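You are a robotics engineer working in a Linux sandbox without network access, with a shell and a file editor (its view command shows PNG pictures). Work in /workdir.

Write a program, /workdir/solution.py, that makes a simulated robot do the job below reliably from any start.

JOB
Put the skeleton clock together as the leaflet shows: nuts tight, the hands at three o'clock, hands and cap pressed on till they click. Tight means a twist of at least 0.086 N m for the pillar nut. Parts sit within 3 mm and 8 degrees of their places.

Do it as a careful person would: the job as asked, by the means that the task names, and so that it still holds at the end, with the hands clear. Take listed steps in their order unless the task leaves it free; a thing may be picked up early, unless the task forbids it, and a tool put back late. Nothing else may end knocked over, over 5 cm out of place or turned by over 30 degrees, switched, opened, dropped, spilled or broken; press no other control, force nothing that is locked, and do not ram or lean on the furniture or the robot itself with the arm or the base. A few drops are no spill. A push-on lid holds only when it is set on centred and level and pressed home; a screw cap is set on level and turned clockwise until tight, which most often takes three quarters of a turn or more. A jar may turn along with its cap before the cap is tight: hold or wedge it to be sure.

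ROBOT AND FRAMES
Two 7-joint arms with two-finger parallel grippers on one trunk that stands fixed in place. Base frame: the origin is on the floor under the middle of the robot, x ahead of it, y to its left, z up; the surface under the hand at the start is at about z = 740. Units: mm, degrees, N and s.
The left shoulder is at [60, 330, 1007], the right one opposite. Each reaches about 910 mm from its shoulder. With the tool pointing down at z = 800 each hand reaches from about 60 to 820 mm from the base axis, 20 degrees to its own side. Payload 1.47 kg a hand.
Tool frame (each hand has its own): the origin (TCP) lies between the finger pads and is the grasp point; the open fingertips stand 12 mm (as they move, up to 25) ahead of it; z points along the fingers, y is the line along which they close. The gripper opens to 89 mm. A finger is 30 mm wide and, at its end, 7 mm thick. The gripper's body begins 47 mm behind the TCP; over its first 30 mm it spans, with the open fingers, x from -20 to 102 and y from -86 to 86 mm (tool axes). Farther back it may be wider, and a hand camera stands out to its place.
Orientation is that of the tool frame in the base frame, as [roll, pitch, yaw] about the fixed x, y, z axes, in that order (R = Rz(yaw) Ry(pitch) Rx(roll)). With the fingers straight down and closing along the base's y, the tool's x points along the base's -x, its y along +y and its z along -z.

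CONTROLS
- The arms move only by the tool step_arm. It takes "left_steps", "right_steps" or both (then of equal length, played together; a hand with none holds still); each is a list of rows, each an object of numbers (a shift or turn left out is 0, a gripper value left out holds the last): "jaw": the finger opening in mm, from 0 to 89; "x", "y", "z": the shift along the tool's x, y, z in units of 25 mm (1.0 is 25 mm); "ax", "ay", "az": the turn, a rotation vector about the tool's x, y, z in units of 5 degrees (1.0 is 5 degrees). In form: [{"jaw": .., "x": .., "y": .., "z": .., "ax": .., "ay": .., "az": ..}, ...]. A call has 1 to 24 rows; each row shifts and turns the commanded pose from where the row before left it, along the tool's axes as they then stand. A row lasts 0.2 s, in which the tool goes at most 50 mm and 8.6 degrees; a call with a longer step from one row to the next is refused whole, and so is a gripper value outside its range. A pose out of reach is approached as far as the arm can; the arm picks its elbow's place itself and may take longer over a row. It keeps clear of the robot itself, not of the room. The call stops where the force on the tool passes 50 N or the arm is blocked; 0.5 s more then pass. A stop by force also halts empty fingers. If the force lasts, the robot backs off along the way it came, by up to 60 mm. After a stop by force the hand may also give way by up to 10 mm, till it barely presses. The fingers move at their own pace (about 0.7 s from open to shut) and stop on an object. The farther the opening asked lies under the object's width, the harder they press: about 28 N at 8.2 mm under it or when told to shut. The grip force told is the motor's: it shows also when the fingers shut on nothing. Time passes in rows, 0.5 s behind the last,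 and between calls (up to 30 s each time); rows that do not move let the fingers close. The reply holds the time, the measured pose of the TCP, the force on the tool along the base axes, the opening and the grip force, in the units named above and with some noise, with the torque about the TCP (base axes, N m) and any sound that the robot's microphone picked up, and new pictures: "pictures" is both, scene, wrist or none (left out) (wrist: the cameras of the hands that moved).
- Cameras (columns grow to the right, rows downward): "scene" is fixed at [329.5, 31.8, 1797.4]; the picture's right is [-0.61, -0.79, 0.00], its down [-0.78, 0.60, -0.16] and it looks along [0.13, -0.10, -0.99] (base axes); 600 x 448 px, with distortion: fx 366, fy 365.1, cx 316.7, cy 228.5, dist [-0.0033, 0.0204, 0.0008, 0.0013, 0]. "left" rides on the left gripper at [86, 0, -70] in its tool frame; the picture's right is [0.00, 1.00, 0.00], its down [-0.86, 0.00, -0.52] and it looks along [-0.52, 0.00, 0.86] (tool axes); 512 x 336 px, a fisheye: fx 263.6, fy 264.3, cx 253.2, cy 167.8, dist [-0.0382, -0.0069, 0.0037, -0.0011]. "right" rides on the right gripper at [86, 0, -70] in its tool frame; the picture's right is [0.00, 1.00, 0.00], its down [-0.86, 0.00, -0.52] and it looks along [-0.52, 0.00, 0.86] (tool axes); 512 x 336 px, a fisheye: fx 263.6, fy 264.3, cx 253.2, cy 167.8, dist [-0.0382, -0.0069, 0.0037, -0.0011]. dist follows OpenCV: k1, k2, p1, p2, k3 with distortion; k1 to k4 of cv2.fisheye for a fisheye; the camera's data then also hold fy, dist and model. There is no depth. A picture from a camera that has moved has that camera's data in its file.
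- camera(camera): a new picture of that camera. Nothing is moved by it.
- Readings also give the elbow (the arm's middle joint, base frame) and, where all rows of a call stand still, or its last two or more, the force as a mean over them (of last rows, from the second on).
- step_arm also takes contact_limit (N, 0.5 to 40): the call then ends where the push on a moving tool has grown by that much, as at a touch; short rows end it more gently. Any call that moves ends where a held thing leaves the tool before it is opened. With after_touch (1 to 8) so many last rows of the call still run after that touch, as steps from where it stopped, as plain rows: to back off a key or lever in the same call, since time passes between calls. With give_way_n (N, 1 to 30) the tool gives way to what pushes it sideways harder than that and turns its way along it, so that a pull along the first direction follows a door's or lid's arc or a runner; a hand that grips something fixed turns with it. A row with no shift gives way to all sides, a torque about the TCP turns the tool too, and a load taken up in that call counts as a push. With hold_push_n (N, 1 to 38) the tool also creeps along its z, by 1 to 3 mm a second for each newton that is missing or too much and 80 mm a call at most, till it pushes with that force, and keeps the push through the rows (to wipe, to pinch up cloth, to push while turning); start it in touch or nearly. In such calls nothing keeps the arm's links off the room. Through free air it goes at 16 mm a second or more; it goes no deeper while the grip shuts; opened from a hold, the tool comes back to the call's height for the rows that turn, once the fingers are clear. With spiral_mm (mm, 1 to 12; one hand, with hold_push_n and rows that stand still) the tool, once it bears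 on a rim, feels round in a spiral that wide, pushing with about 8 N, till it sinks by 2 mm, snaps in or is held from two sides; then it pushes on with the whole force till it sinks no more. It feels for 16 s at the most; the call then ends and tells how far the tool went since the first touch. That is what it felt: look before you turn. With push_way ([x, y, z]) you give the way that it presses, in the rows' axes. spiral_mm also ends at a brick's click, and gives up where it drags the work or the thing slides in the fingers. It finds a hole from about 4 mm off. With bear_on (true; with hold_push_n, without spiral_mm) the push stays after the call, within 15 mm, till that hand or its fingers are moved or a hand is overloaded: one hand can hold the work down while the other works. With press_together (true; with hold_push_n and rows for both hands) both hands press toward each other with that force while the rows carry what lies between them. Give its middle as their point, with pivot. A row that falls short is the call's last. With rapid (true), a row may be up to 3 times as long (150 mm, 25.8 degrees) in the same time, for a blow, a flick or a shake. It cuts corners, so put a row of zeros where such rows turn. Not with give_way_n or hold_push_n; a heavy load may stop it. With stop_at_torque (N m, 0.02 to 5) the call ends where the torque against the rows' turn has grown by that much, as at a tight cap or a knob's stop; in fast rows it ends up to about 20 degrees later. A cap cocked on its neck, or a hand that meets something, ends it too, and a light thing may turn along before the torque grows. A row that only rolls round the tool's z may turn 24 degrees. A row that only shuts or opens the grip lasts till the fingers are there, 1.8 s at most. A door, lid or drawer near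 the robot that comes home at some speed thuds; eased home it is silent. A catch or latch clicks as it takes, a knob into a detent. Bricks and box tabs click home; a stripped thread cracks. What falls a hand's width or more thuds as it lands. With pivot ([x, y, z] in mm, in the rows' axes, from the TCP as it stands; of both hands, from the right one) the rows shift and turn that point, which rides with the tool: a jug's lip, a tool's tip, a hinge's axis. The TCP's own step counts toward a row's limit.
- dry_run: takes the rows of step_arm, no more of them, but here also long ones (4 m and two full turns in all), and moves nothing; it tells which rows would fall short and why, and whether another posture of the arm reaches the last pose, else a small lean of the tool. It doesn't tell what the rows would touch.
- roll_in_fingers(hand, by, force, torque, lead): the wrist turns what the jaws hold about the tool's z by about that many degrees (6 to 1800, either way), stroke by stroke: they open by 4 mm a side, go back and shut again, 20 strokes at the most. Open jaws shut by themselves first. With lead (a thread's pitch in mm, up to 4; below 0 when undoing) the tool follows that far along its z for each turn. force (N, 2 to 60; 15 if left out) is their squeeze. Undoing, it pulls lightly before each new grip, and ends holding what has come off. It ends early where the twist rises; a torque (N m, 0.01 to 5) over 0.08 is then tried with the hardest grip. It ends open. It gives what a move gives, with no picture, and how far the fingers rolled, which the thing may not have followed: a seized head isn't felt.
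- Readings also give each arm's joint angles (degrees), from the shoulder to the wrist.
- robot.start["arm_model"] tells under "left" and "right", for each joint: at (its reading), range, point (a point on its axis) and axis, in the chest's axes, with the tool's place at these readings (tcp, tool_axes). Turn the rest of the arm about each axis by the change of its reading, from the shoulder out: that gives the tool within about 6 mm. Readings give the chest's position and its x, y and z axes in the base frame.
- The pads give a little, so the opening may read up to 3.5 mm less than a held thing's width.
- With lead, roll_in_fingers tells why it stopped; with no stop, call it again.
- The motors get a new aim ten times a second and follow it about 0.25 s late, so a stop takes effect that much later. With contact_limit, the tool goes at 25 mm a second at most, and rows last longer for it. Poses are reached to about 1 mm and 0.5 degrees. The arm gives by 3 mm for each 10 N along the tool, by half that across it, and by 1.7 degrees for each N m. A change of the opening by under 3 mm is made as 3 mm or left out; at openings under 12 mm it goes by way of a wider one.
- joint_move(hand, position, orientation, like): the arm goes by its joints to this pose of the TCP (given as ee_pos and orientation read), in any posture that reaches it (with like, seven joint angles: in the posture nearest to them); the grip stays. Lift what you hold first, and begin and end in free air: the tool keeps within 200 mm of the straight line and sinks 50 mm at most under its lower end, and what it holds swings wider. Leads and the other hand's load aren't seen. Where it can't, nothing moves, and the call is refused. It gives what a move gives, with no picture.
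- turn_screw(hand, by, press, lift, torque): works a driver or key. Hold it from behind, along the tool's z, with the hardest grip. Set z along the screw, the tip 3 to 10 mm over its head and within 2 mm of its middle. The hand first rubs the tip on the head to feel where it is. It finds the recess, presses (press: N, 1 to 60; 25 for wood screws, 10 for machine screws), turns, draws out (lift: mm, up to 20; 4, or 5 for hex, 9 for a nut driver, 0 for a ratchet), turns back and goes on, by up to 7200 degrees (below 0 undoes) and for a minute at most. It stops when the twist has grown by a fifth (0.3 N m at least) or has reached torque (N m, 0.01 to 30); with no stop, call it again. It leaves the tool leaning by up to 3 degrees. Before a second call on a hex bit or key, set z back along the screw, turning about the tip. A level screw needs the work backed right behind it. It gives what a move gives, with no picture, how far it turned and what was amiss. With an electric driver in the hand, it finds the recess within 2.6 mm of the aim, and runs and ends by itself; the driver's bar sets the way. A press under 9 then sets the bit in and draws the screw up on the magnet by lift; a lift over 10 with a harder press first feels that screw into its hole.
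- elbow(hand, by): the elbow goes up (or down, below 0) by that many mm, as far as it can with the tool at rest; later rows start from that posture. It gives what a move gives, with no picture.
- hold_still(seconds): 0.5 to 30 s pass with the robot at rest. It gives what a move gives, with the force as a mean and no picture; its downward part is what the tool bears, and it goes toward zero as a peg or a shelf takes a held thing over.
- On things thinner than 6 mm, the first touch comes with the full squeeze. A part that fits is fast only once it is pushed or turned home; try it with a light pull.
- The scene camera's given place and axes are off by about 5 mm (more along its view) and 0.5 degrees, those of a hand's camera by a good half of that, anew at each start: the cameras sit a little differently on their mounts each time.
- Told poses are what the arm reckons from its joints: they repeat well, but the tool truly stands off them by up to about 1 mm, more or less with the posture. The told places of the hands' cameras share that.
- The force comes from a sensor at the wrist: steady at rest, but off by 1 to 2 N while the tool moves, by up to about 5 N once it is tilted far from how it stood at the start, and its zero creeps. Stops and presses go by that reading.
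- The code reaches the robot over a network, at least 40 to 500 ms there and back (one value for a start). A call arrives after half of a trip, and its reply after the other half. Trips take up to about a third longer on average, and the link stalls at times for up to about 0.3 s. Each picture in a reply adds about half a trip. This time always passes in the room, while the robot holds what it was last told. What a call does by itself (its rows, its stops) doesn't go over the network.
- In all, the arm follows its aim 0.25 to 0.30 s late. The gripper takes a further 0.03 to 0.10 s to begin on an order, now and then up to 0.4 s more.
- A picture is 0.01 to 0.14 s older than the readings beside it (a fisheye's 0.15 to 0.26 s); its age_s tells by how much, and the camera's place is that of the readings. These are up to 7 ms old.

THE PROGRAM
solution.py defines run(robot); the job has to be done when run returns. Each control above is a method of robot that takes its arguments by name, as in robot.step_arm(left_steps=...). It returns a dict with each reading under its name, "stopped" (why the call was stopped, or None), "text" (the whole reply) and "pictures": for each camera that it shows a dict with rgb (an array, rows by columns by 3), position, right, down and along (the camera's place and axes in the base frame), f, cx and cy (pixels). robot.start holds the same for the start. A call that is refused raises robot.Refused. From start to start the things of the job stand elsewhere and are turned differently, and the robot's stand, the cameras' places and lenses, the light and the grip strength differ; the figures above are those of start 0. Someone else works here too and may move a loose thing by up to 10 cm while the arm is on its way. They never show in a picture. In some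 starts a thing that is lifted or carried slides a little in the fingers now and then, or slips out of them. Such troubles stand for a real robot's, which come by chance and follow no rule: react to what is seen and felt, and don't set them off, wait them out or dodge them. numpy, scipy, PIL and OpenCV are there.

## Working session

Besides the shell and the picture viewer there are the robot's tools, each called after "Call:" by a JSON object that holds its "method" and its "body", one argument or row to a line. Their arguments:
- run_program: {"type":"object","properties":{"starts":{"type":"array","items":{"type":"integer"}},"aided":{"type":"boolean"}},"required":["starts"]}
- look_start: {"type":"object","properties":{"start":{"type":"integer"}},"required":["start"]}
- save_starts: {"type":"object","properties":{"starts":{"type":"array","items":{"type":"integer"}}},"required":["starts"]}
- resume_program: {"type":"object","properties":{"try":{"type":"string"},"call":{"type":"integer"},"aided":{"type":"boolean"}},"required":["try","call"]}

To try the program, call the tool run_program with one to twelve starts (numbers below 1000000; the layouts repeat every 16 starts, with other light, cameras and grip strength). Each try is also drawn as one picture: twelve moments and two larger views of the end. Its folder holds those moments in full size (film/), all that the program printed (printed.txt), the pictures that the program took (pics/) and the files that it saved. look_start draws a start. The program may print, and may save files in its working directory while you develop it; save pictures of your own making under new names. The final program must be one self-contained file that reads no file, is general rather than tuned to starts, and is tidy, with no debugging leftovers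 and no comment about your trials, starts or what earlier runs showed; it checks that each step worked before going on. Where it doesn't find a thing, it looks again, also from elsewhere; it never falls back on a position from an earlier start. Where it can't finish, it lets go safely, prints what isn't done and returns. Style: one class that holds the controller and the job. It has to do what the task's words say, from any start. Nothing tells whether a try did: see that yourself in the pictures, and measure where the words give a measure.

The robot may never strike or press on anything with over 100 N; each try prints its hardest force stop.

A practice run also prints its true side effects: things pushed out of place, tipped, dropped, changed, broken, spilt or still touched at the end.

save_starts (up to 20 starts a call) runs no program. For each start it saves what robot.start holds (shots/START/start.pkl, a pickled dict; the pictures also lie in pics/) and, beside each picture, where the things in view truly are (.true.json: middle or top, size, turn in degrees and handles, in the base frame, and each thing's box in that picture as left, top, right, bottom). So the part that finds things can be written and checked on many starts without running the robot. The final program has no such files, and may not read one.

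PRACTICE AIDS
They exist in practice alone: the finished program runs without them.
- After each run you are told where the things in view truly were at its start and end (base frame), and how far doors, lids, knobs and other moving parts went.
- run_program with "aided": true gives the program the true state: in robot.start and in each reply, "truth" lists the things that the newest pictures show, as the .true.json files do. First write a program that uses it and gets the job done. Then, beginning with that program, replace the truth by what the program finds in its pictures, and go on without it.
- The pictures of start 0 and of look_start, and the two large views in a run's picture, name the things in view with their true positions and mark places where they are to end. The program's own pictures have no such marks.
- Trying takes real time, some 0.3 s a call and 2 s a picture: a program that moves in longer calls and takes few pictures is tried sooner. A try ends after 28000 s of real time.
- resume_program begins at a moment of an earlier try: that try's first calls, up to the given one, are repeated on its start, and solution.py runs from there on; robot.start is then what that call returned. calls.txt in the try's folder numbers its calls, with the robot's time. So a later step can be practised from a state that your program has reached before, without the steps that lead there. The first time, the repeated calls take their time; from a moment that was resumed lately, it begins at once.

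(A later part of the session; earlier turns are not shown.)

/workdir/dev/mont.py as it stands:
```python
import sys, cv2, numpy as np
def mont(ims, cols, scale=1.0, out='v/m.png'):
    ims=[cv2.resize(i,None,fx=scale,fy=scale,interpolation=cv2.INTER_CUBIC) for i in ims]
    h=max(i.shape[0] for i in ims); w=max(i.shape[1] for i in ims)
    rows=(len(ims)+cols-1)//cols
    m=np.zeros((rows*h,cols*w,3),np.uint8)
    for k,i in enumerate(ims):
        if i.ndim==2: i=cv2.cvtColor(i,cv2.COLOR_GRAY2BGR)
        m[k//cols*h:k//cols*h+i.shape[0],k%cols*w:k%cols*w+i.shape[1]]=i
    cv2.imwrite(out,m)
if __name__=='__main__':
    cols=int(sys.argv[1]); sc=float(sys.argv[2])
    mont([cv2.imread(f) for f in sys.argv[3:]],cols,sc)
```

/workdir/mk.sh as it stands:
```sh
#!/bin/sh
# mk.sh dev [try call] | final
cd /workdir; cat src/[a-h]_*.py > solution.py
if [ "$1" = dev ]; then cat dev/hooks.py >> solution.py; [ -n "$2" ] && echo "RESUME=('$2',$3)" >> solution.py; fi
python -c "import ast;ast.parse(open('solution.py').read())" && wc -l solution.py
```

```bash
cd /workdir; cat src/g_plan.py; ls runs; cat dev/lib.py
```

```text
# ---------------------------------------------------------------- grips and room

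HORIZON = 25.          # clearances beyond this many mm are all alike
TIGHT = .3
MOST_LEAN = 62


def waist(width, low, high, tips=None, at=(0, 0), spins=range(0, 360, 15)):
    """A place to grip: its width, the heights between which the pads bear, the fingertips' height when fitting."""
    return Record(width=width, low=low, high=high, tips=tips, at=at, spins=spins)


WAISTS = {
    'spring barrel': [waist(12, 13, 39, 28), waist(42.6, 3, 13)],
    'great wheel': [waist(12, 18, 39, 29), waist(12, 5, 16), waist(48, 16, 18)],
    'copper wheel': [waist(12, 23, 39, 29.5), waist(12, 0, 14.5), waist(40, 21, 23)],
    'escape wheel': [waist(12, 28, 39, 30.8), waist(12, 0, 19), waist(31.2, 26, 28)],
    'blued anchor': [waist(12, 28.4, 39, 31), waist(12, 0, 26)],
    'front plate': [waist(15, 0, 3.9, .5, np.multiply(at, .55), (heading(at), heading(at) + 180)) for at in PILLARS[1:]]
                   + [waist(15, 0, 3.9, .5, (0, -39), (90, -90))],
    'pillar nut': [waist(20, 0, 11, 2.5)],
    'small wheel': [waist(12, 1.5, 13.5, 5), waist(31.4, 0, 1.5)],
    'hour wheel': [waist(12, 6, 24.8, 15), waist(38, 4, 6)],
    'enamel dial': [waist(33.6, 0, 8.2, 1.5, polar(69, angle), (angle + 90, angle - 90)) for angle in range(0, 360, 30)],
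    'hour hand': [waist(13.4, 0, 8.6, 3.2)],
    'minute hand': [waist(13.4, 0, 8.6, 3.2)],
    'centre cap': [waist(13.6, 0, 8, 2)],
    'clock': [waist(11, FLOOR, 60, 45, at) for at in PILLARS] + [waist(10, FLOOR, 80, 62, at) for at in DIAL_POSTS],
}


def straight_grips(name):
    """Grips from above along the part's bore, each a tool pose in the part's frame."""
    return [Record(pose=downward((*place.at, place.tips + tip_at(place.width)), spin), width=place.width)
            for place in WAISTS[name] if place.tips for spin in place.spins]


def grips_round(place):
    """Grips across a waist: the pose, its lean about the closing line, and how unsafe it is."""
    tip, length = tip_at(place.width), place.high - place.low
    line, inset = np.outer(np.linspace(place.low, place.high, 20), Z), min(2, length / 2)
    for height in np.linspace(place.low + inset, place.high - inset, 1 + int(length / 7) + (length > 4)):
        for lean, aside, depth in itertools.product(range(-180, 180, 12), (-12, -6, 0, 6, 12), (.5, 3, 6.5)):
            pose = downward((0, 0, height), 0) @ turn(Y, lean) @ shift(aside, 0, depth - tip)
            x, _, z = carry(inverse(pose), line).T
            borne = length * ((np.abs(x) < 14.5) & (z < tip) & (z > tip - 22)).mean()
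            if borne > min(3, .7 * length):
                yield pose, lean, 10 / (borne + 1) + abs(aside) / 16 + .6 / (depth + .3)


@functools.lru_cache(None)
def slanted_grips(name):
    """All grips of a part as stacks: tool poses, widths, how unsafe each is, the least cost of setting down."""
    poses, facts = [], []
    for place in WAISTS[name]:
        spins = np.array([shift(*place.at) @ turn(Z, spin) for spin in place.spins])
        for pose, lean, risk in grips_round(place):
            undone = min(abs(lean), 56)
            poses.append(spins @ pose)
            facts += [(place.width, risk, (undone / 30) ** 2 + (abs(lean) - undone) / 4)] * len(spins)
    if name in SMALL:
        height = SHAPES[name].high.max()
        for spin, side, depth in itertools.product(range(0, 360, 12), (90, -90), (0, 2.5)):
            poses.append([shift(z=height / 2) @ turn(Z, spin) @ turn(X, side) @ shift(z=depth - tip_at(height))])
            facts.append((height, 2 - depth / 3, 90 / 4))
    return (np.vstack(poses), *np.array(facts).T)


def clearance(tool, jaw, things, load=None, floor=-np.inf):
    """Least distance from the hand, and its load, to the table and the things; gives up early below `floor`."""
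    boxes = hand_boxes(round(jaw))
    points = carry(tool, corners(boxes))
    if load:
        points = np.vstack([points, carry(tool @ load.pose, load.part.shape.cloud[::3])])
    least, into = min(points[:, 2].min() - TABLE, HORIZON), inverse(tool)
    for thing in things:
        if least < floor:
            break
        near = points[np.linalg.norm(points - middle_of(thing), axis=1) < thing.shape.extent + least + 60]
        if len(near):
            cloud = carry(into @ thing.pose, thing.shape.cloud)
            close = (np.abs(cloud - (25, 0, -140)) < np.add((88, 81, 165), least)).all(1)
            near = carry(inverse(thing.pose), near)
            near = near[near[:, 2] < thing.shape.high.max() + least]
            least = min(least, box_distance(boxes, cloud[close]), distance_to(thing.shape, near).min(initial=np.inf))
    return least


def stance(hand, tool, width, things, openings=(16, 8)):
    """What it costs to bring the open fingers to this pose, and the opening to use; infinite if it can't be done."""
    if not (reachable(hand, tool) and reachable(hand, shift(z=12) @ tool, 2)):
        return np.inf, None
    room, jaw = max((clearance(tool, width + extra, things, floor=TIGHT), width + extra) for extra in openings)
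    if room < TIGHT:
        return np.inf, None
    return 6 / min(room, 6) - 1 + (roll_of(hand, tool) / 110) ** 2 + 10 / spare_reach(hand, tool), jaw


def setting_down(shape, grip):
    """How to let a held part down as near to upright as may be: the cost, the tool's lean and its height."""
    options, hand = [], corners(hand_boxes(round(grip.width) + 10))
    for lean in range(-60, 61, 4):
        tool = downward((0, 0, 0), 0) @ turn(Y, lean)
        part = tool @ inverse(grip.pose)
        foot = (shape.cloud @ part[2, :3]).min() + part[2, 3]
        drop = max(0, foot - (hand @ tool[2, :3]).min() + 1.5)
        options.append(((lean / 30) ** 2 + tilt_of(part) / 4 + drop / 2.5, lean, drop - foot))
    return min(options)


def best_grip(hand, part, things, bound, avoid=()):
    """The cheapest way for this hand to pick the part up so that it can be stood up elsewhere, if under the bound."""
    poses, widths, risks, least_down = slanted_grips(part.name)
    spin = turn(Z, 0 if part.name in KEYED else heading(part.pose[2, :2]))
    tools = part.pose @ spin @ poses
    tilts = np.degrees(np.arccos(np.clip(-tools[:, 2, 2], -1, 1)))
    costs = risks + (tilts / 30) ** 2 + least_down
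    kept = np.flatnonzero((tilts < MOST_LEAN) & (spare_reach(hand, tools) > 6))
    kept = kept[(tools[kept, 2, :3] @ corners(hand_boxes(20)).T).min(1) + tools[kept, 2, 3] > TABLE - 2]
    things = sorted([part, *things], key=lambda thing: np.linalg.norm(middle_of(thing) - middle_of(part)))
    best = None
    for index in kept[np.argsort(costs[kept])]:
        if costs[index] > bound:
            break
        tool, grip = tools[index], Record(pose=spin @ poses[index], width=widths[index])
        shut = box_distance(hand_boxes(grip.width + 1.6)[:8], carry(inverse(grip.pose), part.shape.cloud))
        if shut < .5 or any(np.less(gap(tool, failed), (8, 20)).all() for failed in avoid):
            continue
        cost, jaw = stance(hand, tool, grip.width, things)
        if costs[index] + cost < bound:
            cost += costs[index] - least_down[index] + setting_down(part.shape, grip)[0]
            if cost < bound:
                bound, best = cost, Record(hand=hand, grip=grip, jaw=jaw, cost=cost)
    return best
002_start11
003_start0
004_start0
005_start2
005_start3
006_start0
007_start0
008_start2
009_start2
010_start0
010_start1
010_start10
010_start12
010_start13
010_start15
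010_start4
010_start5
010_start6
010_start7
010_start8
010_start9
011_start0
import glob,pickle,sys,time,json
sys.path.insert(0,'/workdir/dev')
for f in sorted(glob.glob('/workdir/src/[a-g]_*.py')): exec(compile(open(f).read(),f,'exec'))
from mont import mont
np.set_printoptions(precision=2,suppress=True,linewidth=170)
def oldviews(path,tag=None,hand=None):
    out=[]
    for p in pickle.load(open(path,'rb')):
        if p['hand']=='scene' or (tag and p['tag']!=tag) or (hand and p['hand']!=hand): continue
        v=view_from(p,frame(p['tcp'],p['R']),p['jaw'],np.eye(4)); v.p=p; v.hand=p['hand']; out.append(v)
    return out
def overlay(v,items,sc=3,pad=8,others=(),crop=True):
    im=cv2.resize(v.p['rgb'][...,::-1],None,fx=sc,fy=sc,interpolation=cv2.INTER_CUBIC);U=[]
    for shape,pose in items:
        P,u,n,L=expected_edges(v,shape,pose,others)
        if not len(u): continue
        off,w=nearest_edges(v,u,n,1);U.append(u)
        for a,ww in zip((u+.5)*sc-.5,w): cv2.circle(im,tuple(a.round().astype(int)),1 if sc>2 else 0,(0,255,0) if ww>.3 else (0,0,255),-1)
    if crop and U:
        u=np.vstack(U);lo=np.maximum((u.min(0)-pad)*sc,0).astype(int);hi=((u.max(0)+pad)*sc).astype(int);im=im[lo[1]:hi[1],lo[0]:hi[0]]
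    return im[::-1,::-1].copy()
def fitto(im,w,h):
    s=min(w/im.shape[1],h/im.shape[0]);return cv2.resize(im,None,fx=s,fy=s,interpolation=cv2.INTER_AREA if s<1 else cv2.INTER_CUBIC)
def true_pose(t):
    sh=CLOCK if t['name']=='clock back' else SHAPES[t['name']]
    R=turn(Z,t['yaw']);p=np.array(t['centre'])-R[:3,:3]@sh.middle
    if not t['tilt']: p[2]=t['foot_top_z'][0]
    return frame(p,R[:3,:3])
STARTS=[0,1,4,5,6,7,8,9,10,12,13,15]
def load(s):
    A=oldviews(f'/workdir/runs/010_start{s}/shots.pkl');T={}
    for h in SIDE:
        V=[v for v in A if v.hand==h and v.p['tag']=='clock'];t=[t for v in V for t in v.p['truth'] if t['name']=='clock back'][0]
        pose,m=calibrate([Record(shape=CLOCK,pose=true_pose(t))],V,np.eye(4),(6,4,3,2,2,1.4,1.4,1,1))
        W=[v for v in A if v.hand==h and v.p['tag'] in('clock','survey') and np.linalg.norm(v.told[:3,3]-pose[0][:3,3])<360];pose,m=calibrate([Record(shape=CLOCK,pose=true_pose(t))],W,m,(2,1.4,1,1))
        for v in A:
            if v.hand==h: v.pose=v.told@m
    for v in A:
        v.tag=v.p['tag']
        for t in v.p['truth']: T[(t['name'],)+tuple(np.round(np.array(t['centre'])/1))]=t
    L=[]
    for t in T.values():
        if not any(u['name']==t['name'] and np.linalg.norm(np.subtract(u['centre'],t['centre']))<5 for u in L): L.append(t)
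    return A,L
def cached(s):
    import os
    f=f'/tmp/c{s}.pkl'
    if not os.path.exists(f):
        A,L=load(s)
        for v in A: v.image=None
        pickle.dump((A,L),open(f,'wb'))
    A,L=pickle.load(open(f,'rb'))
    for v in A: v.image=contrast_of(v.p['rgb'])
    return A,L
def crop(v,c,half,n=150):
    c=np.array(c,float);d=unit(c-v.pose[:3,3]);u=unit(np.cross(d,X));w=np.cross(d,u);a=np.linspace(-half,half,n)
    return cv2.remap(v.p['rgb'][...,::-1],project(v,c+a[None,:,None]*u+a[:,None,None]*w).astype(np.float32),None,cv2.INTER_CUBIC)
```

```bash
cd /workdir; ./mk.sh dev
```

```text
1659 solution.py
```

Call:
{"method": "run_program", "body": {
  "starts": [2,3],
  "aided": true
}}

```text
start 2: the program ran to its end; ended at 637 s after 342 calls; force stops 0; side effects: none; picture: runs/012_start2/film.png
truly, at the start (base frame, mm): clock back middle [595.0, 101.0, 797.0], turned -92.0 degrees; spring barrel middle [871.0, -196.0, 760.0], turned -75.0 degrees; great wheel middle [588.0, -294.0, 759.0], turned 141.0 degrees; copper wheel middle [672.0, -225.0, 759.0], turned -174.0 degrees; escape wheel middle [411.0, 91.0, 759.0], turned -1.0 degrees; blued anchor middle [365.0, -93.0, 759.0], turned -105.0 degrees; front plate middle [662.0, 306.0, 760.0], turned -89.0 degrees; small wheel middle [592.0, -30.0, 755.0], turned 84.0 degrees; hour wheel middle [353.0, 1.0, 752.0], turned -121.0 degrees; enamel dial middle [501.0, 303.0, 756.0], turned -89.0 degrees; pillar nut middle [560.0, -114.0, 753.0], turned -169.0 degrees; pillar nut middle [599.0, -128.0, 753.0], turned -97.0 degrees; pillar nut middle [469.0, -254.0, 746.0], turned -19.0 degrees; hour hand middle [499.0, -35.0, 752.0], turned -131.0 degrees; minute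 hand middle [718.0, 92.0, 744.0], turned -2.0 degrees; centre cap middle [580.0, -226.0, 747.0], turned -47.0 degrees
truly, at the end (base frame, mm): clock back middle [595.0, 99.0, 797.0], turned -93.0 degrees; spring barrel middle [559.0, 101.0, 779.0], turned -50.0 degrees; great wheel middle [595.0, 99.0, 778.0], turned -177.0 degrees; copper wheel middle [605.0, 68.0, 778.0], turned -90.0 degrees; escape wheel middle [631.0, 80.0, 778.0], turned -37.0 degrees; blued anchor middle [634.0, 105.0, 778.0], turned -90.0 degrees; front plate middle [613.0, 98.0, 808.0], turned -93.0 degrees; small wheel middle [592.0, -30.0, 755.0], turned 84.0 degrees; hour wheel middle [353.0, 1.0, 752.0], turned -121.0 degrees; enamel dial middle [501.0, 303.0, 756.0], turned -89.0 degrees; pillar nut middle [560.0, -114.0, 753.0], turned -169.0 degrees; pillar nut middle [599.0, -128.0, 753.0], turned -97.0 degrees; pillar nut middle [660.0, 95.0, 812.0], turned -1.0 degrees; hour hand middle [499.0, -35.0, 752.0], turned -131.0 degrees; minute hand middle [718.0, 92.0, 744.0], turned -2.0 degrees; centre cap middle [580.0, -226.0, 747.0], turned -47.0 degrees
Stopped: the pillar nut could not be fitted. Not fitted: pillar nut, pillar nut, pillar nut, small wheel, hour wheel, enamel dial, hour hand, minute hand, centre cap
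The arm could not be parked: the arm fell short of its goal
[c342 t637 cpu41] setbacks 15

start 3: the program ran to its end; ended at 688 s after 377 calls; force stops 0; side effects: none; picture: runs/012_start3/film.png
truly, at the start (base frame, mm): clock back middle [618.0, 48.0, 797.0], turned -92.0 degrees; spring barrel middle [419.0, 19.0, 760.0], turned 114.0 degrees; great wheel middle [412.0, -207.0, 759.0], turned 133.0 degrees; copper wheel middle [800.0, -322.0, 759.0], turned 33.0 degrees; escape wheel middle [661.0, -130.0, 767.0], turned -122.0 degrees; blued anchor middle [642.0, -343.0, 759.0], turned 13.0 degrees; front plate middle [752.0, 281.0, 760.0], turned -91.0 degrees; small wheel middle [591.0, -219.0, 755.0], turned 77.0 degrees; hour wheel middle [770.0, -106.0, 760.0], turned 76.0 degrees; enamel dial middle [590.0, 284.0, 756.0], turned -91.0 degrees; pillar nut middle [713.0, -116.0, 753.0], turned 45.0 degrees; pillar nut middle [588.0, -147.0, 753.0], turned -103.0 degrees; pillar nut middle [678.0, -231.0, 753.0], turned 39.0 degrees; hour hand middle [553.0, -92.0, 752.0], turned -117.0 degrees; minute hand middle [789.0, -5.0, 744.0], turned -110.0 degrees; centre cap middle [493.0, -211.0, 747.0], turned 121.0 degrees
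truly, at the end (base frame, mm): clock back middle [618.0, 48.0, 797.0], turned -92.0 degrees; spring barrel middle [582.0, 49.0, 779.0], turned 97.0 degrees; great wheel middle [618.0, 48.0, 778.0], turned 162.0 degrees; copper wheel middle [629.0, 17.0, 778.0], turned 135.0 degrees; escape wheel middle [728.0, -185.0, 761.0], turned -127.0 degrees; blued anchor middle [642.0, -343.0, 759.0], turned 13.0 degrees; front plate middle [752.0, 281.0, 760.0], turned -91.0 degrees; small wheel middle [591.0, -219.0, 755.0], turned 77.0 degrees; hour wheel middle [770.0, -106.0, 760.0], turned 76.0 degrees; enamel dial middle [590.0, 284.0, 756.0], turned -91.0 degrees; pillar nut middle [713.0, -116.0, 753.0], turned 45.0 degrees; pillar nut middle [588.0, -147.0, 753.0], turned -103.0 degrees; pillar nut middle [678.0, -231.0, 753.0], turned 39.0 degrees; hour hand middle [553.0, -92.0, 752.0], turned -117.0 degrees; minute hand middle [789.0, -5.0, 744.0], turned -110.0 degrees; centre cap middle [493.0, -211.0, 747.0], turned 121.0 degrees
Stopped: the escape wheel is nowhere to be seen. Not fitted: escape wheel, blued anchor, front plate, pillar nut, pillar nut, pillar nut, small wheel, hour wheel, enamel dial, hour hand, minute hand, centre cap
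[c377 t688 cpu102] setbacks 0
```

```bash
cd /workdir; cat runs/012_start2/log.txt | cut -c1-200
```

```text
calib left [-0.3 -1.3 -1.2] [0.07, -0.16, -0.26] [594.7 101.7 741. ] y-91.5 t0.2 [c56 t94 cpu9]
calib right [-0.5  0.5  4.9] [-0.03, 0.03, -0.02] [594.4 101.2 740.9] y-92.0 t0.3 [c70 t124 cpu10]
stock [c70 t124 cpu26] 
     clock [594.4 101.2 740.9] y-92.0 t0.3 s0.32 
     peg board [ 617.  -104.6  740.7] y0.1 t0.1 s0.74 
     rack [568.1 304.9 740.2] y1.0 t0.0 s0.67 
     leaflet [732. 385. 740.] y-179.9 t61.0 s1.00 
     enamel dial [500.4 303.5 752.2] y-88.9 t0.0 s0.70 (err [-1.  1.  1.] y-89.0 t0) 
     front plate [644.2 305.9 752.2] y-88.9 t0.0 s0.68 (err [-1.  0.  0.] y-89.0 t0) 
     great wheel [ 587.2 -293.7  740.6] y0.1 t0.0 s0.80 (err [-1.  0.  1.] y141.0 t0) 
     hour wheel [352.    1.  740.4] y0.1 t0.0 s0.82 (err [-1.  0.  1.] y-121.0 t0) 
     copper wheel [ 671.5 -225.   740.3] y0.2 t0.0 s0.73 (err [-1.  0.  1.] y-174.0 t0) 
     escape wheel [410.8  90.7 740.3] y0.1 t0.0 s0.74 (err [-0. -0.  1.] y-1.0 t0) 
     minute hand [716.2  58.6 740.2] y-2.4 t0.0 s0.78 (err [-1.  0.  0.] y-2.0 t0) 
     small wheel [591.6 -29.6 748.7] y0.3 t0.0 s0.76 (err [-0.  0.  0.] y84.0 t0) 
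     pillar nut [ 559.4 -113.9  748.9] y0.1 t0.0 s0.83 (err [-1.  0.  1.] y-169.0 t0) 
     hour hand [512.9 -19.6 748.7] y-131.1 t0.0 s0.77 (err [ 0. -0.  1.] y-131.0 t0) 
     pillar nut [ 468.5 -253.6  740.3] y0.2 t0.0 s0.82 (err [-1.  0. -0.] y-19.0 t0) 
     spring barrel [ 870.3 -196.6  740.1] y0.5 t0.0 s0.61 (err [-1. -1. -0.] y-75.0 t0) 
     pillar nut [ 598.5 -128.4  748.9] y0.0 t0.0 s0.82 (err [-0. -0.  1.] y-97.0 t0) 
     blued anchor [367.1 -89.1 740.2] y-107.1 t0.0 s0.67 (err [1. 1. 1.] y-105.0 t0) 
     centre cap [ 579.2 -226.3  740.1] y0.1 t0.0 s0.71 (err [-1. -0. -1.] y-47.0 t0) 
     missing []
== spring barrel [c70 t124 cpu26]
  examine spring barrel [ 870.3 -196.6  740.1] y0.5 t0.0 s0.61 (err [-1. -1. -0.] y-75.0 t0)
   -> right spring barrel [ 870.4 -196.4  739.8] y-0.5 t0.1 s0.62 (err [-1. -0. -1.] y-75.0 t0) [c76 t152 cpu27]
  grasp spring barrel right w 12.0 jaw 28.0 tilt 24 roll -6 cost 3.6
    grasp c78 [-0.3  0.3 -0.2] [-0.  -0.   0.1] s0.59 L547
   held 11.6 [ 0.1 -0.4 -0.5] [0.  0.  0.3]
  place [ 740.  -329.6  740. ] y-4.4 t0.1 tool tilt 24 roll -0
    stop [c83 t167 cpu28] stopped in row 6 (right hand): the held thing left the tool; the commanded pose is now the measured one [-0.2 -0.1  0. ]
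!! Setback: the spring barrel slipped out of the fingers
  recover [c83 t167 cpu28] [ 726.7 -329.8  814.2] y-0.1 t156.0 0.0
== spring barrel [c84 t168 cpu28]
  examine spring barrel [ 740.9 -329.9  740. ] y-4.5 t0.0 s0.62 (err [-15. -15.  -0.] y-78.0 t0)
   -> right spring barrel [ 756.  -314.3  740. ] y-0.6 t0.0 s0.58 (err [-0.  1. -1.] y-78.0 t0) [c90 t179 cpu29]
  grasp spring barrel right w 12 jaw 28 tilt 0 roll -2 cost 0.0
    grasp c92 [-0.3 -0.4 -0. ] [0.  0.  0.7] s0.61 L502
   held 11.6 [ 0.5  0.2 -0.6] [ 0.1 -0.6  0. ]
    line_up c99 [0.2 0.2 0.3] [ 0. -0. -0.] s0.56 L486
    check_clock c99 [ 0.6 -0.4  0.4] [0.  0.1 0.3] s0.67 L1853
    slide to 34.7: 34.8 [-0.2  0.3] [-0.3 -0.5 -1.6]
    slide to -1.5: -0.1 [0.1 0.4] [-1.2 -1.2  1.3]
    confirm c106 [ 0.1  0.3 -0.6] [-0.4  0.5  0.8] s0.73 L476
    slide to -3.5: -0.2 [-0.2  0.3] [-0.2 -0.7  0.6]
  DONE spring barrel [558.6 102.  759.5] y-91.8 t0.1 s0.58 (err [-0. -0.  0.] y-48.0 t0) [c113 t221 cpu30]
== great wheel [c113 t221 cpu30]
  examine great wheel [ 587.2 -293.7  740.6] y0.1 t0.0 s0.80 (err [-1.  0.  1.] y141.0 t0)
   -> right great wheel [ 587.2 -293.8  740.2] y-0.3 t0.1 s0.67 (err [-1.  0.  1.] y141.0 t0) [c119 t232 cpu32]
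  grasp great wheel right w 12 jaw 28 tilt 0 roll -4 cost 0.0
    grasp c121 [ 0.  0. -0.] [-0.   0.1 -3.2] s0.64 L554
   held 12.0 [-0.8 -0.1 -0.2] [-0.4 -0.6  0. ]
    line_up c128 [0.5 0.5 0.2] [ 0.9 -0.5  0. ] s0.49 L467
    check_clock c128 [0.  0.4 0.2] [ 0. -0. -0.] s0.63 L1915
    slide to 89.9: 89.1 [0. 0.] [-0.2 -0.5 -0.7]
    slide to -1.5: -0.1 [ 0.2 -0.1] [-2.4 -2.   4.5]
    confirm c136 [ 0.  -0.2  0.4] [-0.5  0.1  0.1] s0.72 L517
    slide to -3.5: 0.1 [0.3 0.3] [-1.2 -0.8  2.4]
  DONE great wheel [595.  101.2 759.3] y-91.8 t0.0 s0.67 (err [0. 0. 1.] y-175.0 t0) [c143 t276 cpu32]
== copper wheel [c143 t276 cpu32]
  examine copper wheel [ 671.5 -225.   740.3] y0.2 t0.0 s0.73 (err [-1.  0.  1.] y-174.0 t0)
   -> right copper wheel [ 671.8 -225.2  740.1] y1.5 t0.0 s0.70 (err [-0. -0.  1.] y-174.0 t0) [c150 t289 cpu34]
  grasp copper wheel right w 12 jaw 28 tilt 0 roll 7 cost 0.0
    grasp c152 [0.2 0.2 0.1] [-0.   0.   0.9] s0.63 L464
   held 12.0 [-0.7  0.6 -0.2] [-0.3 -0.3  0.2]
    line_up c159 [-0.2  0.9  0.5] [0.8 0.4 0. ] s0.57 L320
    check_clock c159 [-0.3  0.2  0.3] [-0.   0.1 -0.1] s0.58 L2786
    slide to 34.7: 34.2 [-0.1  0.3] [-1.1  0.4 -0.8]
    slide to -1.5: 0.3 [-0.3  0.5] [-0.7  1.9  2.7]
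    confirm c166 [ 0.2 -0.1 -0.2] [-0.6 -0.5  1. ] s0.75 L361
    slide to -3.5: 0.2 [0.3 0.2] [-0.5 -0.2  0.3]
  DONE copper wheel [605.7  69.7 759.4] y-91.9 t0.1 s0.70 (err [-0. -0.  1.] y-88.0 t0) [c173 t330 cpu35]
== escape wheel [c173 t330 cpu35]
  examine escape wheel [410.8  90.7 740.3] y0.1 t0.0 s0.74 (err [-0. -0.  1.] y-1.0 t0)
   -> right escape wheel [411.   90.6 740.1] y47.6 t0.0 s0.67 (err [-0. -0.  1.] y-1.0 t0) [c180 t341 cpu36]
  grasp escape wheel right w 12 jaw 28 tilt 0 roll -3 cost 0.0
    grasp c182 [-0.1 -0.  -0. ] [-0.  -0.   0.5] s0.65 L361
   held 12.0 [-0.7  0.4 -0.2] [-0.5  0.1  0. ]
    line_up c189 [ 0.3 -0.2  0. ] [-0.1 -1.3 -0. ] s0.56 L185
    check_clock c189 [ 0.5 -0.1  0.4] [-0.  -0.2  0.2] s0.56 L2248
    slide to 34.7: 34.4 [-0.5 -0.2] [-0.4  0.  -0.8]
    slide to -1.5: -0.5 [-0.5 -0.4] [-0.8 -0.8  0.8]
    confirm c196 [-0.2 -0.6  0.6] [0.1 0.4 0.4] s0.70 L362
    slide to -3.5: -0.1 [-0.2 -0.2] [-0.5 -0.3  0.5]
  DONE escape wheel [632.1  83.1 759.6] y-91.7 t0.2 s0.67 (err [0. 1. 1.] y-36.0 t0) [c203 t381 cpu36]
== blued anchor [c203 t381 cpu36]
  examine blued anchor [367.1 -89.1 740.2] y-107.1 t0.0 s0.67 (err [1. 1. 1.] y-105.0 t0)
   -> right blued anchor [367.3 -89.4 740. ] y-108.3 t0.0 s0.66 (err [1. 1. 0.] y-105.0 t0) [c210 t394 cpu39]
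  grasp blued anchor left w 12 jaw 28 tilt 0 roll 5 cost 0.0
    grasp c214 [-0.1  0.3  0. ] [0. 0. 0.] s0.65 L267
   held 12.0 [ 0.4 -0.2 -0.2] [0.3 0.1 0.5]
    line_up c221 [-0.6  0.4  0.1] [-0.5  0.8  0.2] s0.45 L250
    check_clock c221 [-0.3  0.   0.3] [ 0.1 -0.1 -0.2] s0.56 L2851
    slide to 34.7: 34.1 [-0.3 -0. ] [ 0.3 -0.1 -0.1]
    slide to -1.5: -0.3 [-1.  -0.5] [-3.8  1.2  2.7]
    confirm c228 [ 0.2 -0.8  1.4] [ 0.4  0.4 -2. ] s0.55 L248
    slide to -3.5: 0.5 [ 0.2 -0.4] [ 0.6 -0.4  0.9]
  DONE blued anchor [635.7 113.1 759.5] y-92.0 t0.2 s0.66 (err [2. 2. 1.] y-88.0 t0) [c235 t438 cpu39]
== front plate [c235 t438 cpu39]
  examine front plate [644.2 305.9 752.2] y-88.9 t0.0 s0.68 (err [-1.  0.  0.] y-89.0 t0)
   -> left front plate [644.2 305.5 752.2] y-88.9 t0.0 s0.75 (err [-1. -0.  0.] y-89.0 t0) [c242 t450 cpu39]
  grasp front plate left w 15 jaw 23 tilt 0 roll 4 cost 0.0
    grasp c244 [ 0.4 -0.1 -0.2] [0. 0. 0.] s0.64 L1149
   held 14.0 [ 0.5  0.2 -0.6] [-0.1  0.3  0.7]
    line_up c251 [-0.1  0.3 -0.3] [-0.   0.3 -0.2] s0.46 L1421
    check_clock c251 [0.2 0.2 0.2] [-0.   0.   0.4] s0.68 L1553
    slide to 49.0: 48.7 [0.  0.1] [ 0.6  0.  -1. ]
    slide to -1.5: -0.8 [ 0.  -0.4] [ 0.4 -0.2  1.7]
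    confirm c258 [ 0.1 -0.5 -1.1] [0.2 0.6 0.1] s0.57 L1104
  DONE front plate [595.1 101.6 800.2] y-91.6 t0.0 s0.75 (err [-1.  0.  0.] y-91.0 t0) [c258 t478 cpu40]
== pillar nut [c258 t478 cpu40]
  examine pillar nut [ 468.5 -253.6  740.3] y0.2 t0.0 s0.82 (err [-1.  0. -0.] y-19.0 t0)
   -> left pillar nut [ 468.3 -253.6  740.1] y-126.9 t0.0 s0.79 (err [-1.  0. -0.] y-19.0 t0) [c264 t490 cpu40]
  grasp pillar nut left w 20 jaw 36 tilt 0 roll 3 cost 0.0
    grasp c266 [-0.3  0.1 -0. ] [0.  0.  0.1] s0.81 L181
   held 19.2 [ 0.4 -0.1 -0.3] [ 0.3 -0.1  0.8]
    line_up c273 [-0.   0.4 -0. ] [ 0.1  0.7 -0. ] s0.75 L196
    check_clock c273 [-0.1 -0.   0.3] [ 0.1 -0.  -0.2] s0.52 L1586
    slide to 3.0: 7.5 [-0.6 -0.7] [-0.3  0.   0.4]
    slide to 3.0: 8.4 [-0.9 -0.4] [ 0.3 -0.3  0.9]
    slide to 3.0: 8.8 [ 0.5 -0.2] [0.1 0.2 0.8]
    slide to 3.0: 7.4 [ 0.2 -0.7] [-0.3 -0.4  0.9]
    slide to 3.0: 4.6 [-0.3 -0.1] [-1.2  0.5  2.5]
    slide to -1.5: 4.6 [-0.3 -0.1] [0.1 0.1 0.6]
    rolled 1100.0 7 [661.3  98.5 833. ] y-40.4 t179.4 [0.03, 0.0, -0.02]
!! Setback: the arm fell short of its goal
  recover [c297 t600 cpu41] [659.2  98.  833. ] y-22.7 t179.3 29.1
== pillar nut [c297 t600 cpu41]
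  examine pillar nut [ 559.4 -113.9  748.9] y0.1 t0.0 s0.83 (err [-1.  0.  1.] y-169.0 t0)
!! Setback: the arm fell short of its goal
  recover [c301 t604 cpu41] [658.8  98.6 851.2] y-22.7 t179.3 88.8
== pillar nut [c301 t604 cpu41]
  examine pillar nut [ 559.4 -113.9  748.9] y0.1 t0.0 s0.83 (err [-1.  0.  1.] y-169.0 t0)
!! Setback: the arm fell short of its goal
  recover [c305 t607 cpu41] [658.   98.5 865.2] y-18.3 t179.4 88.8
== pillar nut [c305 t607 cpu41]
  examine pillar nut [ 559.4 -113.9  748.9] y0.1 t0.0 s0.83 (err [-1.  0.  1.] y-169.0 t0)
!! Setback: the arm fell short of its goal
  recover [c308 t609 cpu41] [658.   98.5 865.2] y-18.3 t179.4 88.8
== pillar nut [c308 t609 cpu41]
  examine pillar nut [ 559.4 -113.9  748.9] y0.1 t0.0 s0.83 (err [-1.  0.  1.] y-169.0 t0)
!! Setback: the arm fell short of its goal
  recover [c311 t612 cpu41] [658.   98.5 865.2] y-18.3 t179.4 88.8
== pillar nut [c311 t612 cpu41]
  examine pillar nut [ 559.4 -113.9  748.9] y0.1 t0.0 s0.83 (err [-1.  0.  1.] y-169.0 t0)
!! Setback: the arm fell short of its goal
  recover [c314 t614 cpu41] [658.   98.5 865.2] y-18.3 t179.4 88.8
== pillar nut [c314 t614 cpu41]
  examine pillar nut [ 559.4 -113.9  748.9] y0.1 t0.0 s0.83 (err [-1.  0.  1.] y-169.0 t0)
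!! Setback: the arm fell short of its goal
  recover [c317 t616 cpu41] [658.   98.5 865.2] y-18.3 t179.4 88.8
== pillar nut [c317 t616 cpu41]
  examine pillar nut [ 559.4 -113.9  748.9] y0.1 t0.0 s0.83 (err [-1.  0.  1.] y-169.0 t0)
!! Setback: the arm fell short of its goal
  recover [c320 t619 cpu41] [658.   98.5 865.2] y-18.3 t179.4 88.8
== pillar nut [c320 t619 cpu41]
  examine pillar nut [ 559.4 -113.9  748.9] y0.1 t0.0 s0.83 (err [-1.  0.  1.] y-169.0 t0)
!! Setback: the arm fell short of its goal
  recover [c323 t621 cpu41] [658.   98.5 865.2] y-18.3 t179.4 88.8
== pillar nut [c323 t621 cpu41]
  examine pillar nut [ 559.4 -113.9  748.9] y0.1 t0.0 s0.83 (err [-1.  0.  1.] y-169.0 t0)
!! Setback: the arm fell short of its goal
  recover [c326 t624 cpu41] [658.   98.5 865.2] y-18.3 t179.4 88.8
== pillar nut [c326 t624 cpu41]
  examine pillar nut [ 559.4 -113.9  748.9] y0.1 t0.0 s0.83 (err [-1.  0.  1.] y-169.0 t0)
!! Setback: the arm fell short of its goal
  recover [c329 t626 cpu41] [658.   98.5 865.2] y-18.3 t179.4 88.8
== pillar nut [c329 t626 cpu41]
  examine pillar nut [ 559.4 -113.9  748.9] y0.1 t0.0 s0.83 (err [-1.  0.  1.] y-169.0 t0)
!! Setback: the arm fell short of its goal
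  recover [c332 t629 cpu41] [658.   98.5 865.2] y-18.3 t179.4 88.8
== pillar nut [c332 t629 cpu41]
  examine pillar nut [ 559.4 -113.9  748.9] y0.1 t0.0 s0.83 (err [-1.  0.  1.] y-169.0 t0)
!! Setback: the arm fell short of its goal
  recover [c335 t631 cpu41] [658.   98.5 865.2] y-18.3 t179.4 88.8
== pillar nut [c335 t631 cpu41]
  examine pillar nut [ 559.4 -113.9  748.9] y0.1 t0.0 s0.83 (err [-1.  0.  1.] y-169.0 t0)
!! Setback: the arm fell short of its goal
  recover [c338 t634 cpu41] [658.   98.5 865.2] y-18.3 t179.4 88.8
!! Stopped: the pillar nut could not be fitted. Not fitted: pillar nut, pillar nut, pillar nut, small wheel, hour wheel, enamel dial, hour hand, minute hand, centre cap
  recover [c338 t634 cpu41] [658.   98.5 865.2] y-18.3 t179.4 88.8
!! The arm could not be parked: the arm fell short of its goal
end [c342 t637 cpu41]
```

```bash
cd /workdir; ls runs/012_start2; sed -n 290,302p runs/012_start2/calls.txt | cut -c1-600; echo; tail -50 runs/012_start3/log.txt | cut -c1-180
```

```text
calls.txt
film
film.png
log.txt
pics
printed.txt
shots.pkl
solution.py
states.pkl
290 530.9 s step_arm
291 531.7 s step_arm
292 534.1 s step_arm
293 536.0 s step_arm
294 596.6 s roll_in_fingers
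295 598.1 s step_arm
296 598.9 s step_arm
297 599.7 s step_arm
298 600.7 s step_arm
299 602.0 s step_arm
300 602.8 s step_arm
301 603.6 s step_arm
302 604.5 s step_arm

     pillar nut [ 588.6 -146.5  747.3] y-0.1 t0.0 s0.82 (err [ 1.  1. -0.] y-103.0 t0) 
     hour wheel [ 770.7 -105.9  747. ] y-2.7 t0.1 s0.68 (err [ 1.  0. -1.] y76.0 t0) 
     small wheel [ 591.9 -218.9  747.3] y-1.7 t0.2 s0.70 (err [ 1.  0. -1.] y77.0 t0) 
     pillar nut [ 678.6 -230.6  747.1] y-0.2 t0.0 s0.76 (err [ 1.  0. -0.] y39.0 t0) 
     pillar nut [ 713.6 -115.7  746.9] y0.2 t0.0 s0.80 (err [ 1.  0. -1.] y45.0 t0) 
     escape wheel [ 743.1 -196.3  754.6] y140.7 t72.5 s0.40 (err [ 1.  0. -0.] y-127.0 t69) 
     missing []
  examine escape wheel [ 743.1 -196.3  754.6] y140.7 t72.5 s0.40 (err [ 1.  0. -0.] y-127.0 t69)
   -> right None [c285 t516 cpu70]
stock [c327 t583 cpu85] 
     clock [617.5  47.8 739.6] y-91.9 t0.1 s0.26 
     peg board [ 667.9 -154.6  739.7] y0.1 t0.1 s0.75 
     rack [658.4 283.8 740.2] y-1.1 t0.0 s0.65 
     leaflet [855.3  54.1 739.6] y179.5 t60.9 s1.00 
     enamel dial [590.9 285.  752.2] y-91.2 t0.0 s0.65 (err [1. 1. 1.] y-91.0 t0) 
     front plate [734.8 282.4 752.2] y-91.1 t0.0 s0.65 (err [-0.  1.  0.] y-91.0 t0) 
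     blued anchor [ 638.3 -343.3  739.7] y9.5 t0.1 s0.74 (err [-1.  0.  0.] y13.0 t0) 
     centre cap [ 493.2 -210.6  739.8] y-0.0 t0.0 s0.74 (err [ 0.  0. -1.] y121.0 t0) 
     minute hand [758.5   7.2 739.5] y-110.1 t0.2 s0.78 (err [ 1.  1. -0.] y-110.0 t0) 
     hour hand [562.5 -73.6 747.6] y-116.5 t0.1 s0.74 (err [ 0. -0. -0.] y-117.0 t0) 
     pillar nut [ 588.5 -146.8  747.3] y-0.1 t0.0 s0.80 (err [ 0.  0. -0.] y-103.0 t0) 
     hour wheel [ 770.9 -106.1  746.9] y-4.9 t0.1 s0.72 (err [ 1. -0. -1.] y76.0 t0) 
     small wheel [ 591.6 -219.   747.2] y-3.3 t0.2 s0.72 (err [ 1.  0. -1.] y77.0 t0) 
     pillar nut [ 678.4 -230.9  746.8] y-0.4 t0.0 s0.71 (err [ 0.  0. -1.] y39.0 t0) 
     pillar nut [ 713.6 -115.6  746.8] y0.5 t0.0 s0.80 (err [ 1.  0. -1.] y45.0 t0) 
     escape wheel [874.8 245.2 764.6] y-178.4 t104.3 s0.35 (err [128. 430.  -1.] y-127.0 t69) 
     missing []
  examine escape wheel [874.8 245.2 764.6] y-178.4 t104.3 s0.35 (err [128. 430.  -1.] y-127.0 t69)
   -> left None [c333 t609 cpu89]
stock [c375 t668 cpu102] 
     clock [617.5  47.8 739.6] y-91.9 t0.1 s0.26 
     peg board [ 667.9 -154.5  739.8] y0.2 t0.2 s0.74 
     rack [658.7 283.4 740. ] y-1.1 t0.2 s0.59 
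     leaflet [855.3  54.1 739.6] y179.5 t60.9 s1.00 
     enamel dial [591.  284.8 752. ] y-91.3 t0.0 s0.64 (err [1. 1. 0.] y-91.0 t0) 
     front plate [735.1 282.1 752. ] y-91.2 t0.0 s0.64 (err [-0.  1.  0.] y-91.0 t0) 
     blued anchor [ 638.5 -343.3  739.8] y10.0 t0.2 s0.74 (err [-0.  0.  0.] y13.0 t0) 
     centre cap [ 493.3 -210.4  739.9] y0.0 t0.0 s0.71 (err [ 0.  1. -1.] y121.0 t0) 
     minute hand [758.4   7.3 739.5] y-110.2 t0.2 s0.78 (err [ 1.  1. -0.] y-110.0 t0) 
     hour hand [562.4 -73.5 747.5] y-116.8 t0.1 s0.77 (err [ 0.  0. -0.] y-117.0 t0) 
     pillar nut [ 588.1 -146.9  747.5] y-0.1 t0.0 s0.78 (err [ 0.  0. -0.] y-103.0 t0) 
     hour wheel [ 771.  -106.1  747. ] y-3.2 t0.1 s0.72 (err [ 1. -0. -1.] y76.0 t0) 
     small wheel [ 591.4 -218.9  747.3] y-1.3 t0.2 s0.73 (err [ 0.  0. -1.] y77.0 t0) 
     pillar nut [ 678.4 -230.6  747. ] y-0.1 t0.1 s0.74 (err [ 0.  0. -1.] y39.0 t0) 
     pillar nut [ 713.7 -115.6  746.9] y0.5 t0.0 s0.76 (err [ 1.  0. -1.] y45.0 t0) 
     escape wheel [ 742.4 -196.6  754.8] y139.7 t71.8 s0.43 (err [ 0.  0. -0.] y-127.0 t69) 
     missing []
!! Stopped: the escape wheel is nowhere to be seen. Not fitted: escape wheel, blued anchor, front plate, pillar nut, pillar nut, pillar nut, small wheel, hour wheel, enamel dial, h
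  recover [c375 t668 cpu102] [714.2  24.8 895.8] y0.6 t149.1 88.8
end [c377 t688 cpu102]
```

```bash
cd /workdir; grep -n -A40 "== escape" runs/012_start3/log.txt | head -30 | cut -c1-180; grep -n "examine escape\|-> " runs/012_start3/log.txt | cut -c1-160 | tail -12; grep -c . runs/012_start3/log.txt; sed -n 1,75p runs/012_start3/log.txt | grep -v "^     " | cut -c1-150
```

```text
70:== escape wheel [c178 t325 cpu31]
71-  examine escape wheel [ 661.8 -129.6  747.8] y-0.4 t0.0 s0.68 (err [1. 0. 0.] y-122.0 t0)
72-   -> right None [c184 t335 cpu35]
73-stock [c226 t398 cpu49] 
74-     clock [617.5  47.8 739.6] y-91.9 t0.1 s0.26 
75-     peg board [ 668.  -154.5  739.9] y0.1 t0.2 s0.76 
76-     rack [658.6 283.6 739.9] y-1.1 t0.2 s0.56 
77-     leaflet [855.3  54.1 739.6] y179.5 t60.9 s1.00 
78-     enamel dial [591.  285.  751.9] y-91.3 t0.0 s0.61 (err [1. 1. 0.] y-91.0 t0) 
79-     front plate [734.9 282.3 751.9] y-91.1 t0.0 s0.64 (err [-0.  1.  0.] y-91.0 t0) 
80-     blued anchor [ 638.8 -343.3  739.9] y10.0 t0.1 s0.75 (err [-0.  0.  0.] y13.0 t0) 
81-     centre cap [ 493.3 -210.5  739.9] y-0.0 t0.0 s0.74 (err [ 0.  0. -1.] y121.0 t0) 
82-     minute hand [758.3   7.3 739.6] y-110.2 t0.1 s0.79 (err [ 1.  1. -0.] y-110.0 t0) 
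83-     hour wheel [ 770.9 -106.   747.4] y-0.9 t0.1 s0.72 (err [ 1. -0. -0.] y76.0 t0) 
84-     small wheel [ 591.6 -218.7  747.5] y-0.2 t0.1 s0.73 (err [ 1.  0. -1.] y77.0 t0) 
85-     hour hand [562.4 -73.3 747.5] y-116.8 t0.1 s0.80 (err [ 0.  0. -0.] y-117.0 t0) 
86-     pillar nut [ 678.6 -230.7  747.7] y-0.1 t0.0 s0.77 (err [1. 0. 0.] y39.0 t0) 
87-     pillar nut [ 713.7 -115.5  747.3] y-0.2 t0.0 s0.75 (err [ 1.  0. -0.] y45.0 t0) 
88-     pillar nut [ 588.3 -146.4  747.2] y-0.0 t0.0 s0.79 (err [ 0.  1. -0.] y-103.0 t0) 
89-     escape wheel [ 742.6 -196.4  754.2] y140.1 t70.5 s0.44 (err [ 1.  0. -0.] y-127.0 t69) 
90-     missing []
91-  examine escape wheel [ 742.6 -196.4  754.2] y140.1 t70.5 s0.44 (err [ 1.  0. -0.] y-127.0 t69)
92-   -> right None [c234 t427 cpu54]
93-stock [c276 t489 cpu65] 
94-     clock [617.5  47.8 739.6] y-91.9 t0.1 s0.26 
95-     peg board [ 667.8 -154.4  739.8] y0.1 t0.2 s0.74 
96-     rack [658.7 284.2 740.3] y-1.2 t0.1 s0.72 
97-     leaflet [855.3  54.1 739.6] y179.5 t60.9 s1.00 
98-     enamel dial [591.3 285.7 752.3] y-90.9 t0.0 s0.64 (err [1. 2. 1.] y-91.0 t0) 
99-     front plate [735.  282.8 752.3] y-91.1 t0.0 s0.68 (err [-0.  2.  1.] y-91.0 t0) 
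26:   -> right spring barrel [418.8  19.6 739.5] y-0.4 t0.1 s0.58 (err [-0.  1. -1.] y114.0 t0) [c76 t143 cpu24]
39:   -> right great wheel [ 412.1 -206.8  739.4] y-0.6 t0.1 s0.68 (err [ 0.  0. -0.] y133.0 t0) [c106 t194 cpu27]
52:   -> right copper wheel [ 800.  -321.8  739.4] y-0.1 t0.0 s0.59 (err [-0.  0. -0.] y33.0 t0) [c137 t252 cpu29]
59:   -> right copper wheel [ 524.  -354.7  739.5] y0.5 t0.0 s0.52 (err [-0.  0.  0.] y33.0 t0) [c155 t286 cpu31]
71:  examine escape wheel [ 661.8 -129.6  747.8] y-0.4 t0.0 s0.68 (err [1. 0. 0.] y-122.0 t0)
72:   -> right None [c184 t335 cpu35]
91:  examine escape wheel [ 742.6 -196.4  754.2] y140.1 t70.5 s0.44 (err [ 1.  0. -0.] y-127.0 t69)
92:   -> right None [c234 t427 cpu54]
111:  examine escape wheel [ 743.1 -196.3  754.6] y140.7 t72.5 s0.40 (err [ 1.  0. -0.] y-127.0 t69)
112:   -> right None [c285 t516 cpu70]
131:  examine escape wheel [874.8 245.2 764.6] y-178.4 t104.3 s0.35 (err [128. 430.  -1.] y-127.0 t69)
132:   -> left None [c333 t609 cpu89]
153
calib left [ 0.3 -1.9  3.6] [-0.65, -0.02, 0.22] [618.   48.5 740.8] y-91.6 t0.0 [c56 t92 cpu9]
calib right [ 0.4 -2.2  0.5] [-0.05, 0.38, 0.34] [617.6  48.  740.2] y-91.7 t0.1 [c70 t120 cpu10]
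stock [c70 t120 cpu22] 
== spring barrel [c70 t120 cpu22]
  examine spring barrel [419.1  19.4 740. ] y0.6 t0.0 s0.60 (err [ 0.  0. -1.] y114.0 t0)
   -> right spring barrel [418.8  19.6 739.5] y-0.4 t0.1 s0.58 (err [-0.  1. -1.] y114.0 t0) [c76 t143 cpu24]
  grasp spring barrel right w 12 jaw 28 tilt 0 roll 0 cost 0.0
    grasp c78 [0.3 0.5 0. ] [ 0.   0.  -0.2] s0.58 L486
   held 11.9 [ 0.2 -0.1 -0.4] [0.  0.3 1.2]
    line_up c85 [-0.9 -0.6 -0.4] [-0.5  0.3  0. ] s0.52 L495
    check_clock c85 [ 0.4 -0.3 -0.5] [ 0.1  0.  -0.2] s0.59 L1896
    slide to 34.7: 34.4 [-0.1 -0.4] [-0.2 -0.3 -1.2]
    slide to -1.5: -0.6 [ 0.5 -0.2] [-0.4  0.2  0.5]
    confirm c92 [-0.1 -0.4 -1.7] [-0.1  0.4  0.4] s0.68 L428
    slide to -3.5: 0.9 [ 0.  -0.1] [-0.2 -0.4  0.9]
  DONE spring barrel [581.7  49.  758.6] y-91.9 t0.1 s0.58 (err [-0. -0. -1.] y97.0 t0) [c99 t182 cpu24]
== great wheel [c99 t182 cpu24]
  examine great wheel [ 412.5 -206.6  739.7] y0.1 t0.0 s0.72 (err [0. 0. 0.] y133.0 t0)
   -> right great wheel [ 412.1 -206.8  739.4] y-0.6 t0.1 s0.68 (err [ 0.  0. -0.] y133.0 t0) [c106 t194 cpu27]
  grasp great wheel right w 12 jaw 28 tilt 0 roll -5 cost 0.0
    grasp c108 [ 0.3  0.2 -0.2] [-0.   0.  -1.9] s0.61 L529
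   held 11.9 [ 0.2 -0.6 -1.7] [0.2 0.2 0.1]
    line_up c115 [-0.1  0.2 -0.3] [ 0.5 -0.6  0. ] s0.57 L445
    check_clock c115 [-0.1  0.4 -0.4] [ 0.1 -0.1 -0. ] s0.58 L1954
    slide to 89.9: 89.6 [0.3 0.2] [0.2 0.2 0. ]
    slide to -1.5: -0.8 [0.4 0.5] [-3.  -3.6  3.6]
    confirm c123 [-0.  -0.2 -1.3] [-0.7  0.2 -0.8] s0.70 L493
    slide to -3.5: 0.8 [0.4 0.7] [-0.1 -0.3  0.4]
  DONE great wheel [617.9  48.1 758.7] y-91.9 t0.1 s0.68 (err [-0.  0.  0.] y162.0 t0) [c130 t239 cpu27]
== copper wheel [c130 t239 cpu27]
  examine copper wheel [ 800.2 -321.6  739.9] y-0.4 t0.0 s0.69 (err [0. 0. 0.] y33.0 t0)
   -> right copper wheel [ 800.  -321.8  739.4] y-0.1 t0.0 s0.59 (err [-0.  0. -0.] y33.0 t0) [c137 t252 cpu29]
  grasp copper wheel right w 12.0 jaw 28.0 tilt 12 roll -1 cost 2.0
    grasp c139 [ 0.3  0.1 -0. ] [-0.   0.   0.2] s0.58 L447
   held 11.6 [0.4 0.6 0.6] [0.1 0.2 0.9]
  place [ 523.2 -354.3  740. ] y0.3 t0.2 tool tilt 12 roll 3
== copper wheel [c149 t275 cpu30]
  examine copper wheel [ 524.1 -354.3  740. ] y0.4 t0.0 s0.59 (err [0. 1. 1.] y33.0 t0)
   -> right copper wheel [ 524.  -354.7  739.5] y0.5 t0.0 s0.52 (err [-0.  0.  0.] y33.0 t0) [c155 t286 cpu31]
  grasp copper wheel right w 12 jaw 28 tilt 0 roll 4 cost 0.0
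    grasp c157 [ 0.4 -0.2 -0.1] [-0.   0.  -0.2] s0.57 L448
   held 11.6 [ 0.4  0.  -0.3] [-0.1  0.1  0.4]
    line_up c164 [-0.4  0.5  0.5] [0.8 0.2 0. ] s0.56 L293
    check_clock c164 [-0.5 -0.3 -0.4] [-0.1 -0.1 -0. ] s0.54 L2834
    slide to 34.7: 34.7 [0.  0.6] [-1.7  1.9  1.6]
    slide to -1.5: -0.1 [-0.6  1.7] [-4.1  1.6  3. ]
    confirm c171 [ 0.1  0.2 -2. ] [-0.5 -0.2 -0.2] s0.75 L342
    slide to -3.5: 1.1 [ 0.5 -0.1] [-0.5  0.1  0.9]
  DONE copper wheel [628.5  16.1 758.8] y-91.9 t0.1 s0.52 (err [-1. -1.  0.] y135.0 t0) [c178 t325 cpu31]
== escape wheel [c178 t325 cpu31]
  examine escape wheel [ 661.8 -129.6  747.8] y-0.4 t0.0 s0.68 (err [1. 0. 0.] y-122.0 t0)
   -> right None [c184 t335 cpu35]
stock [c226 t398 cpu49] 
```

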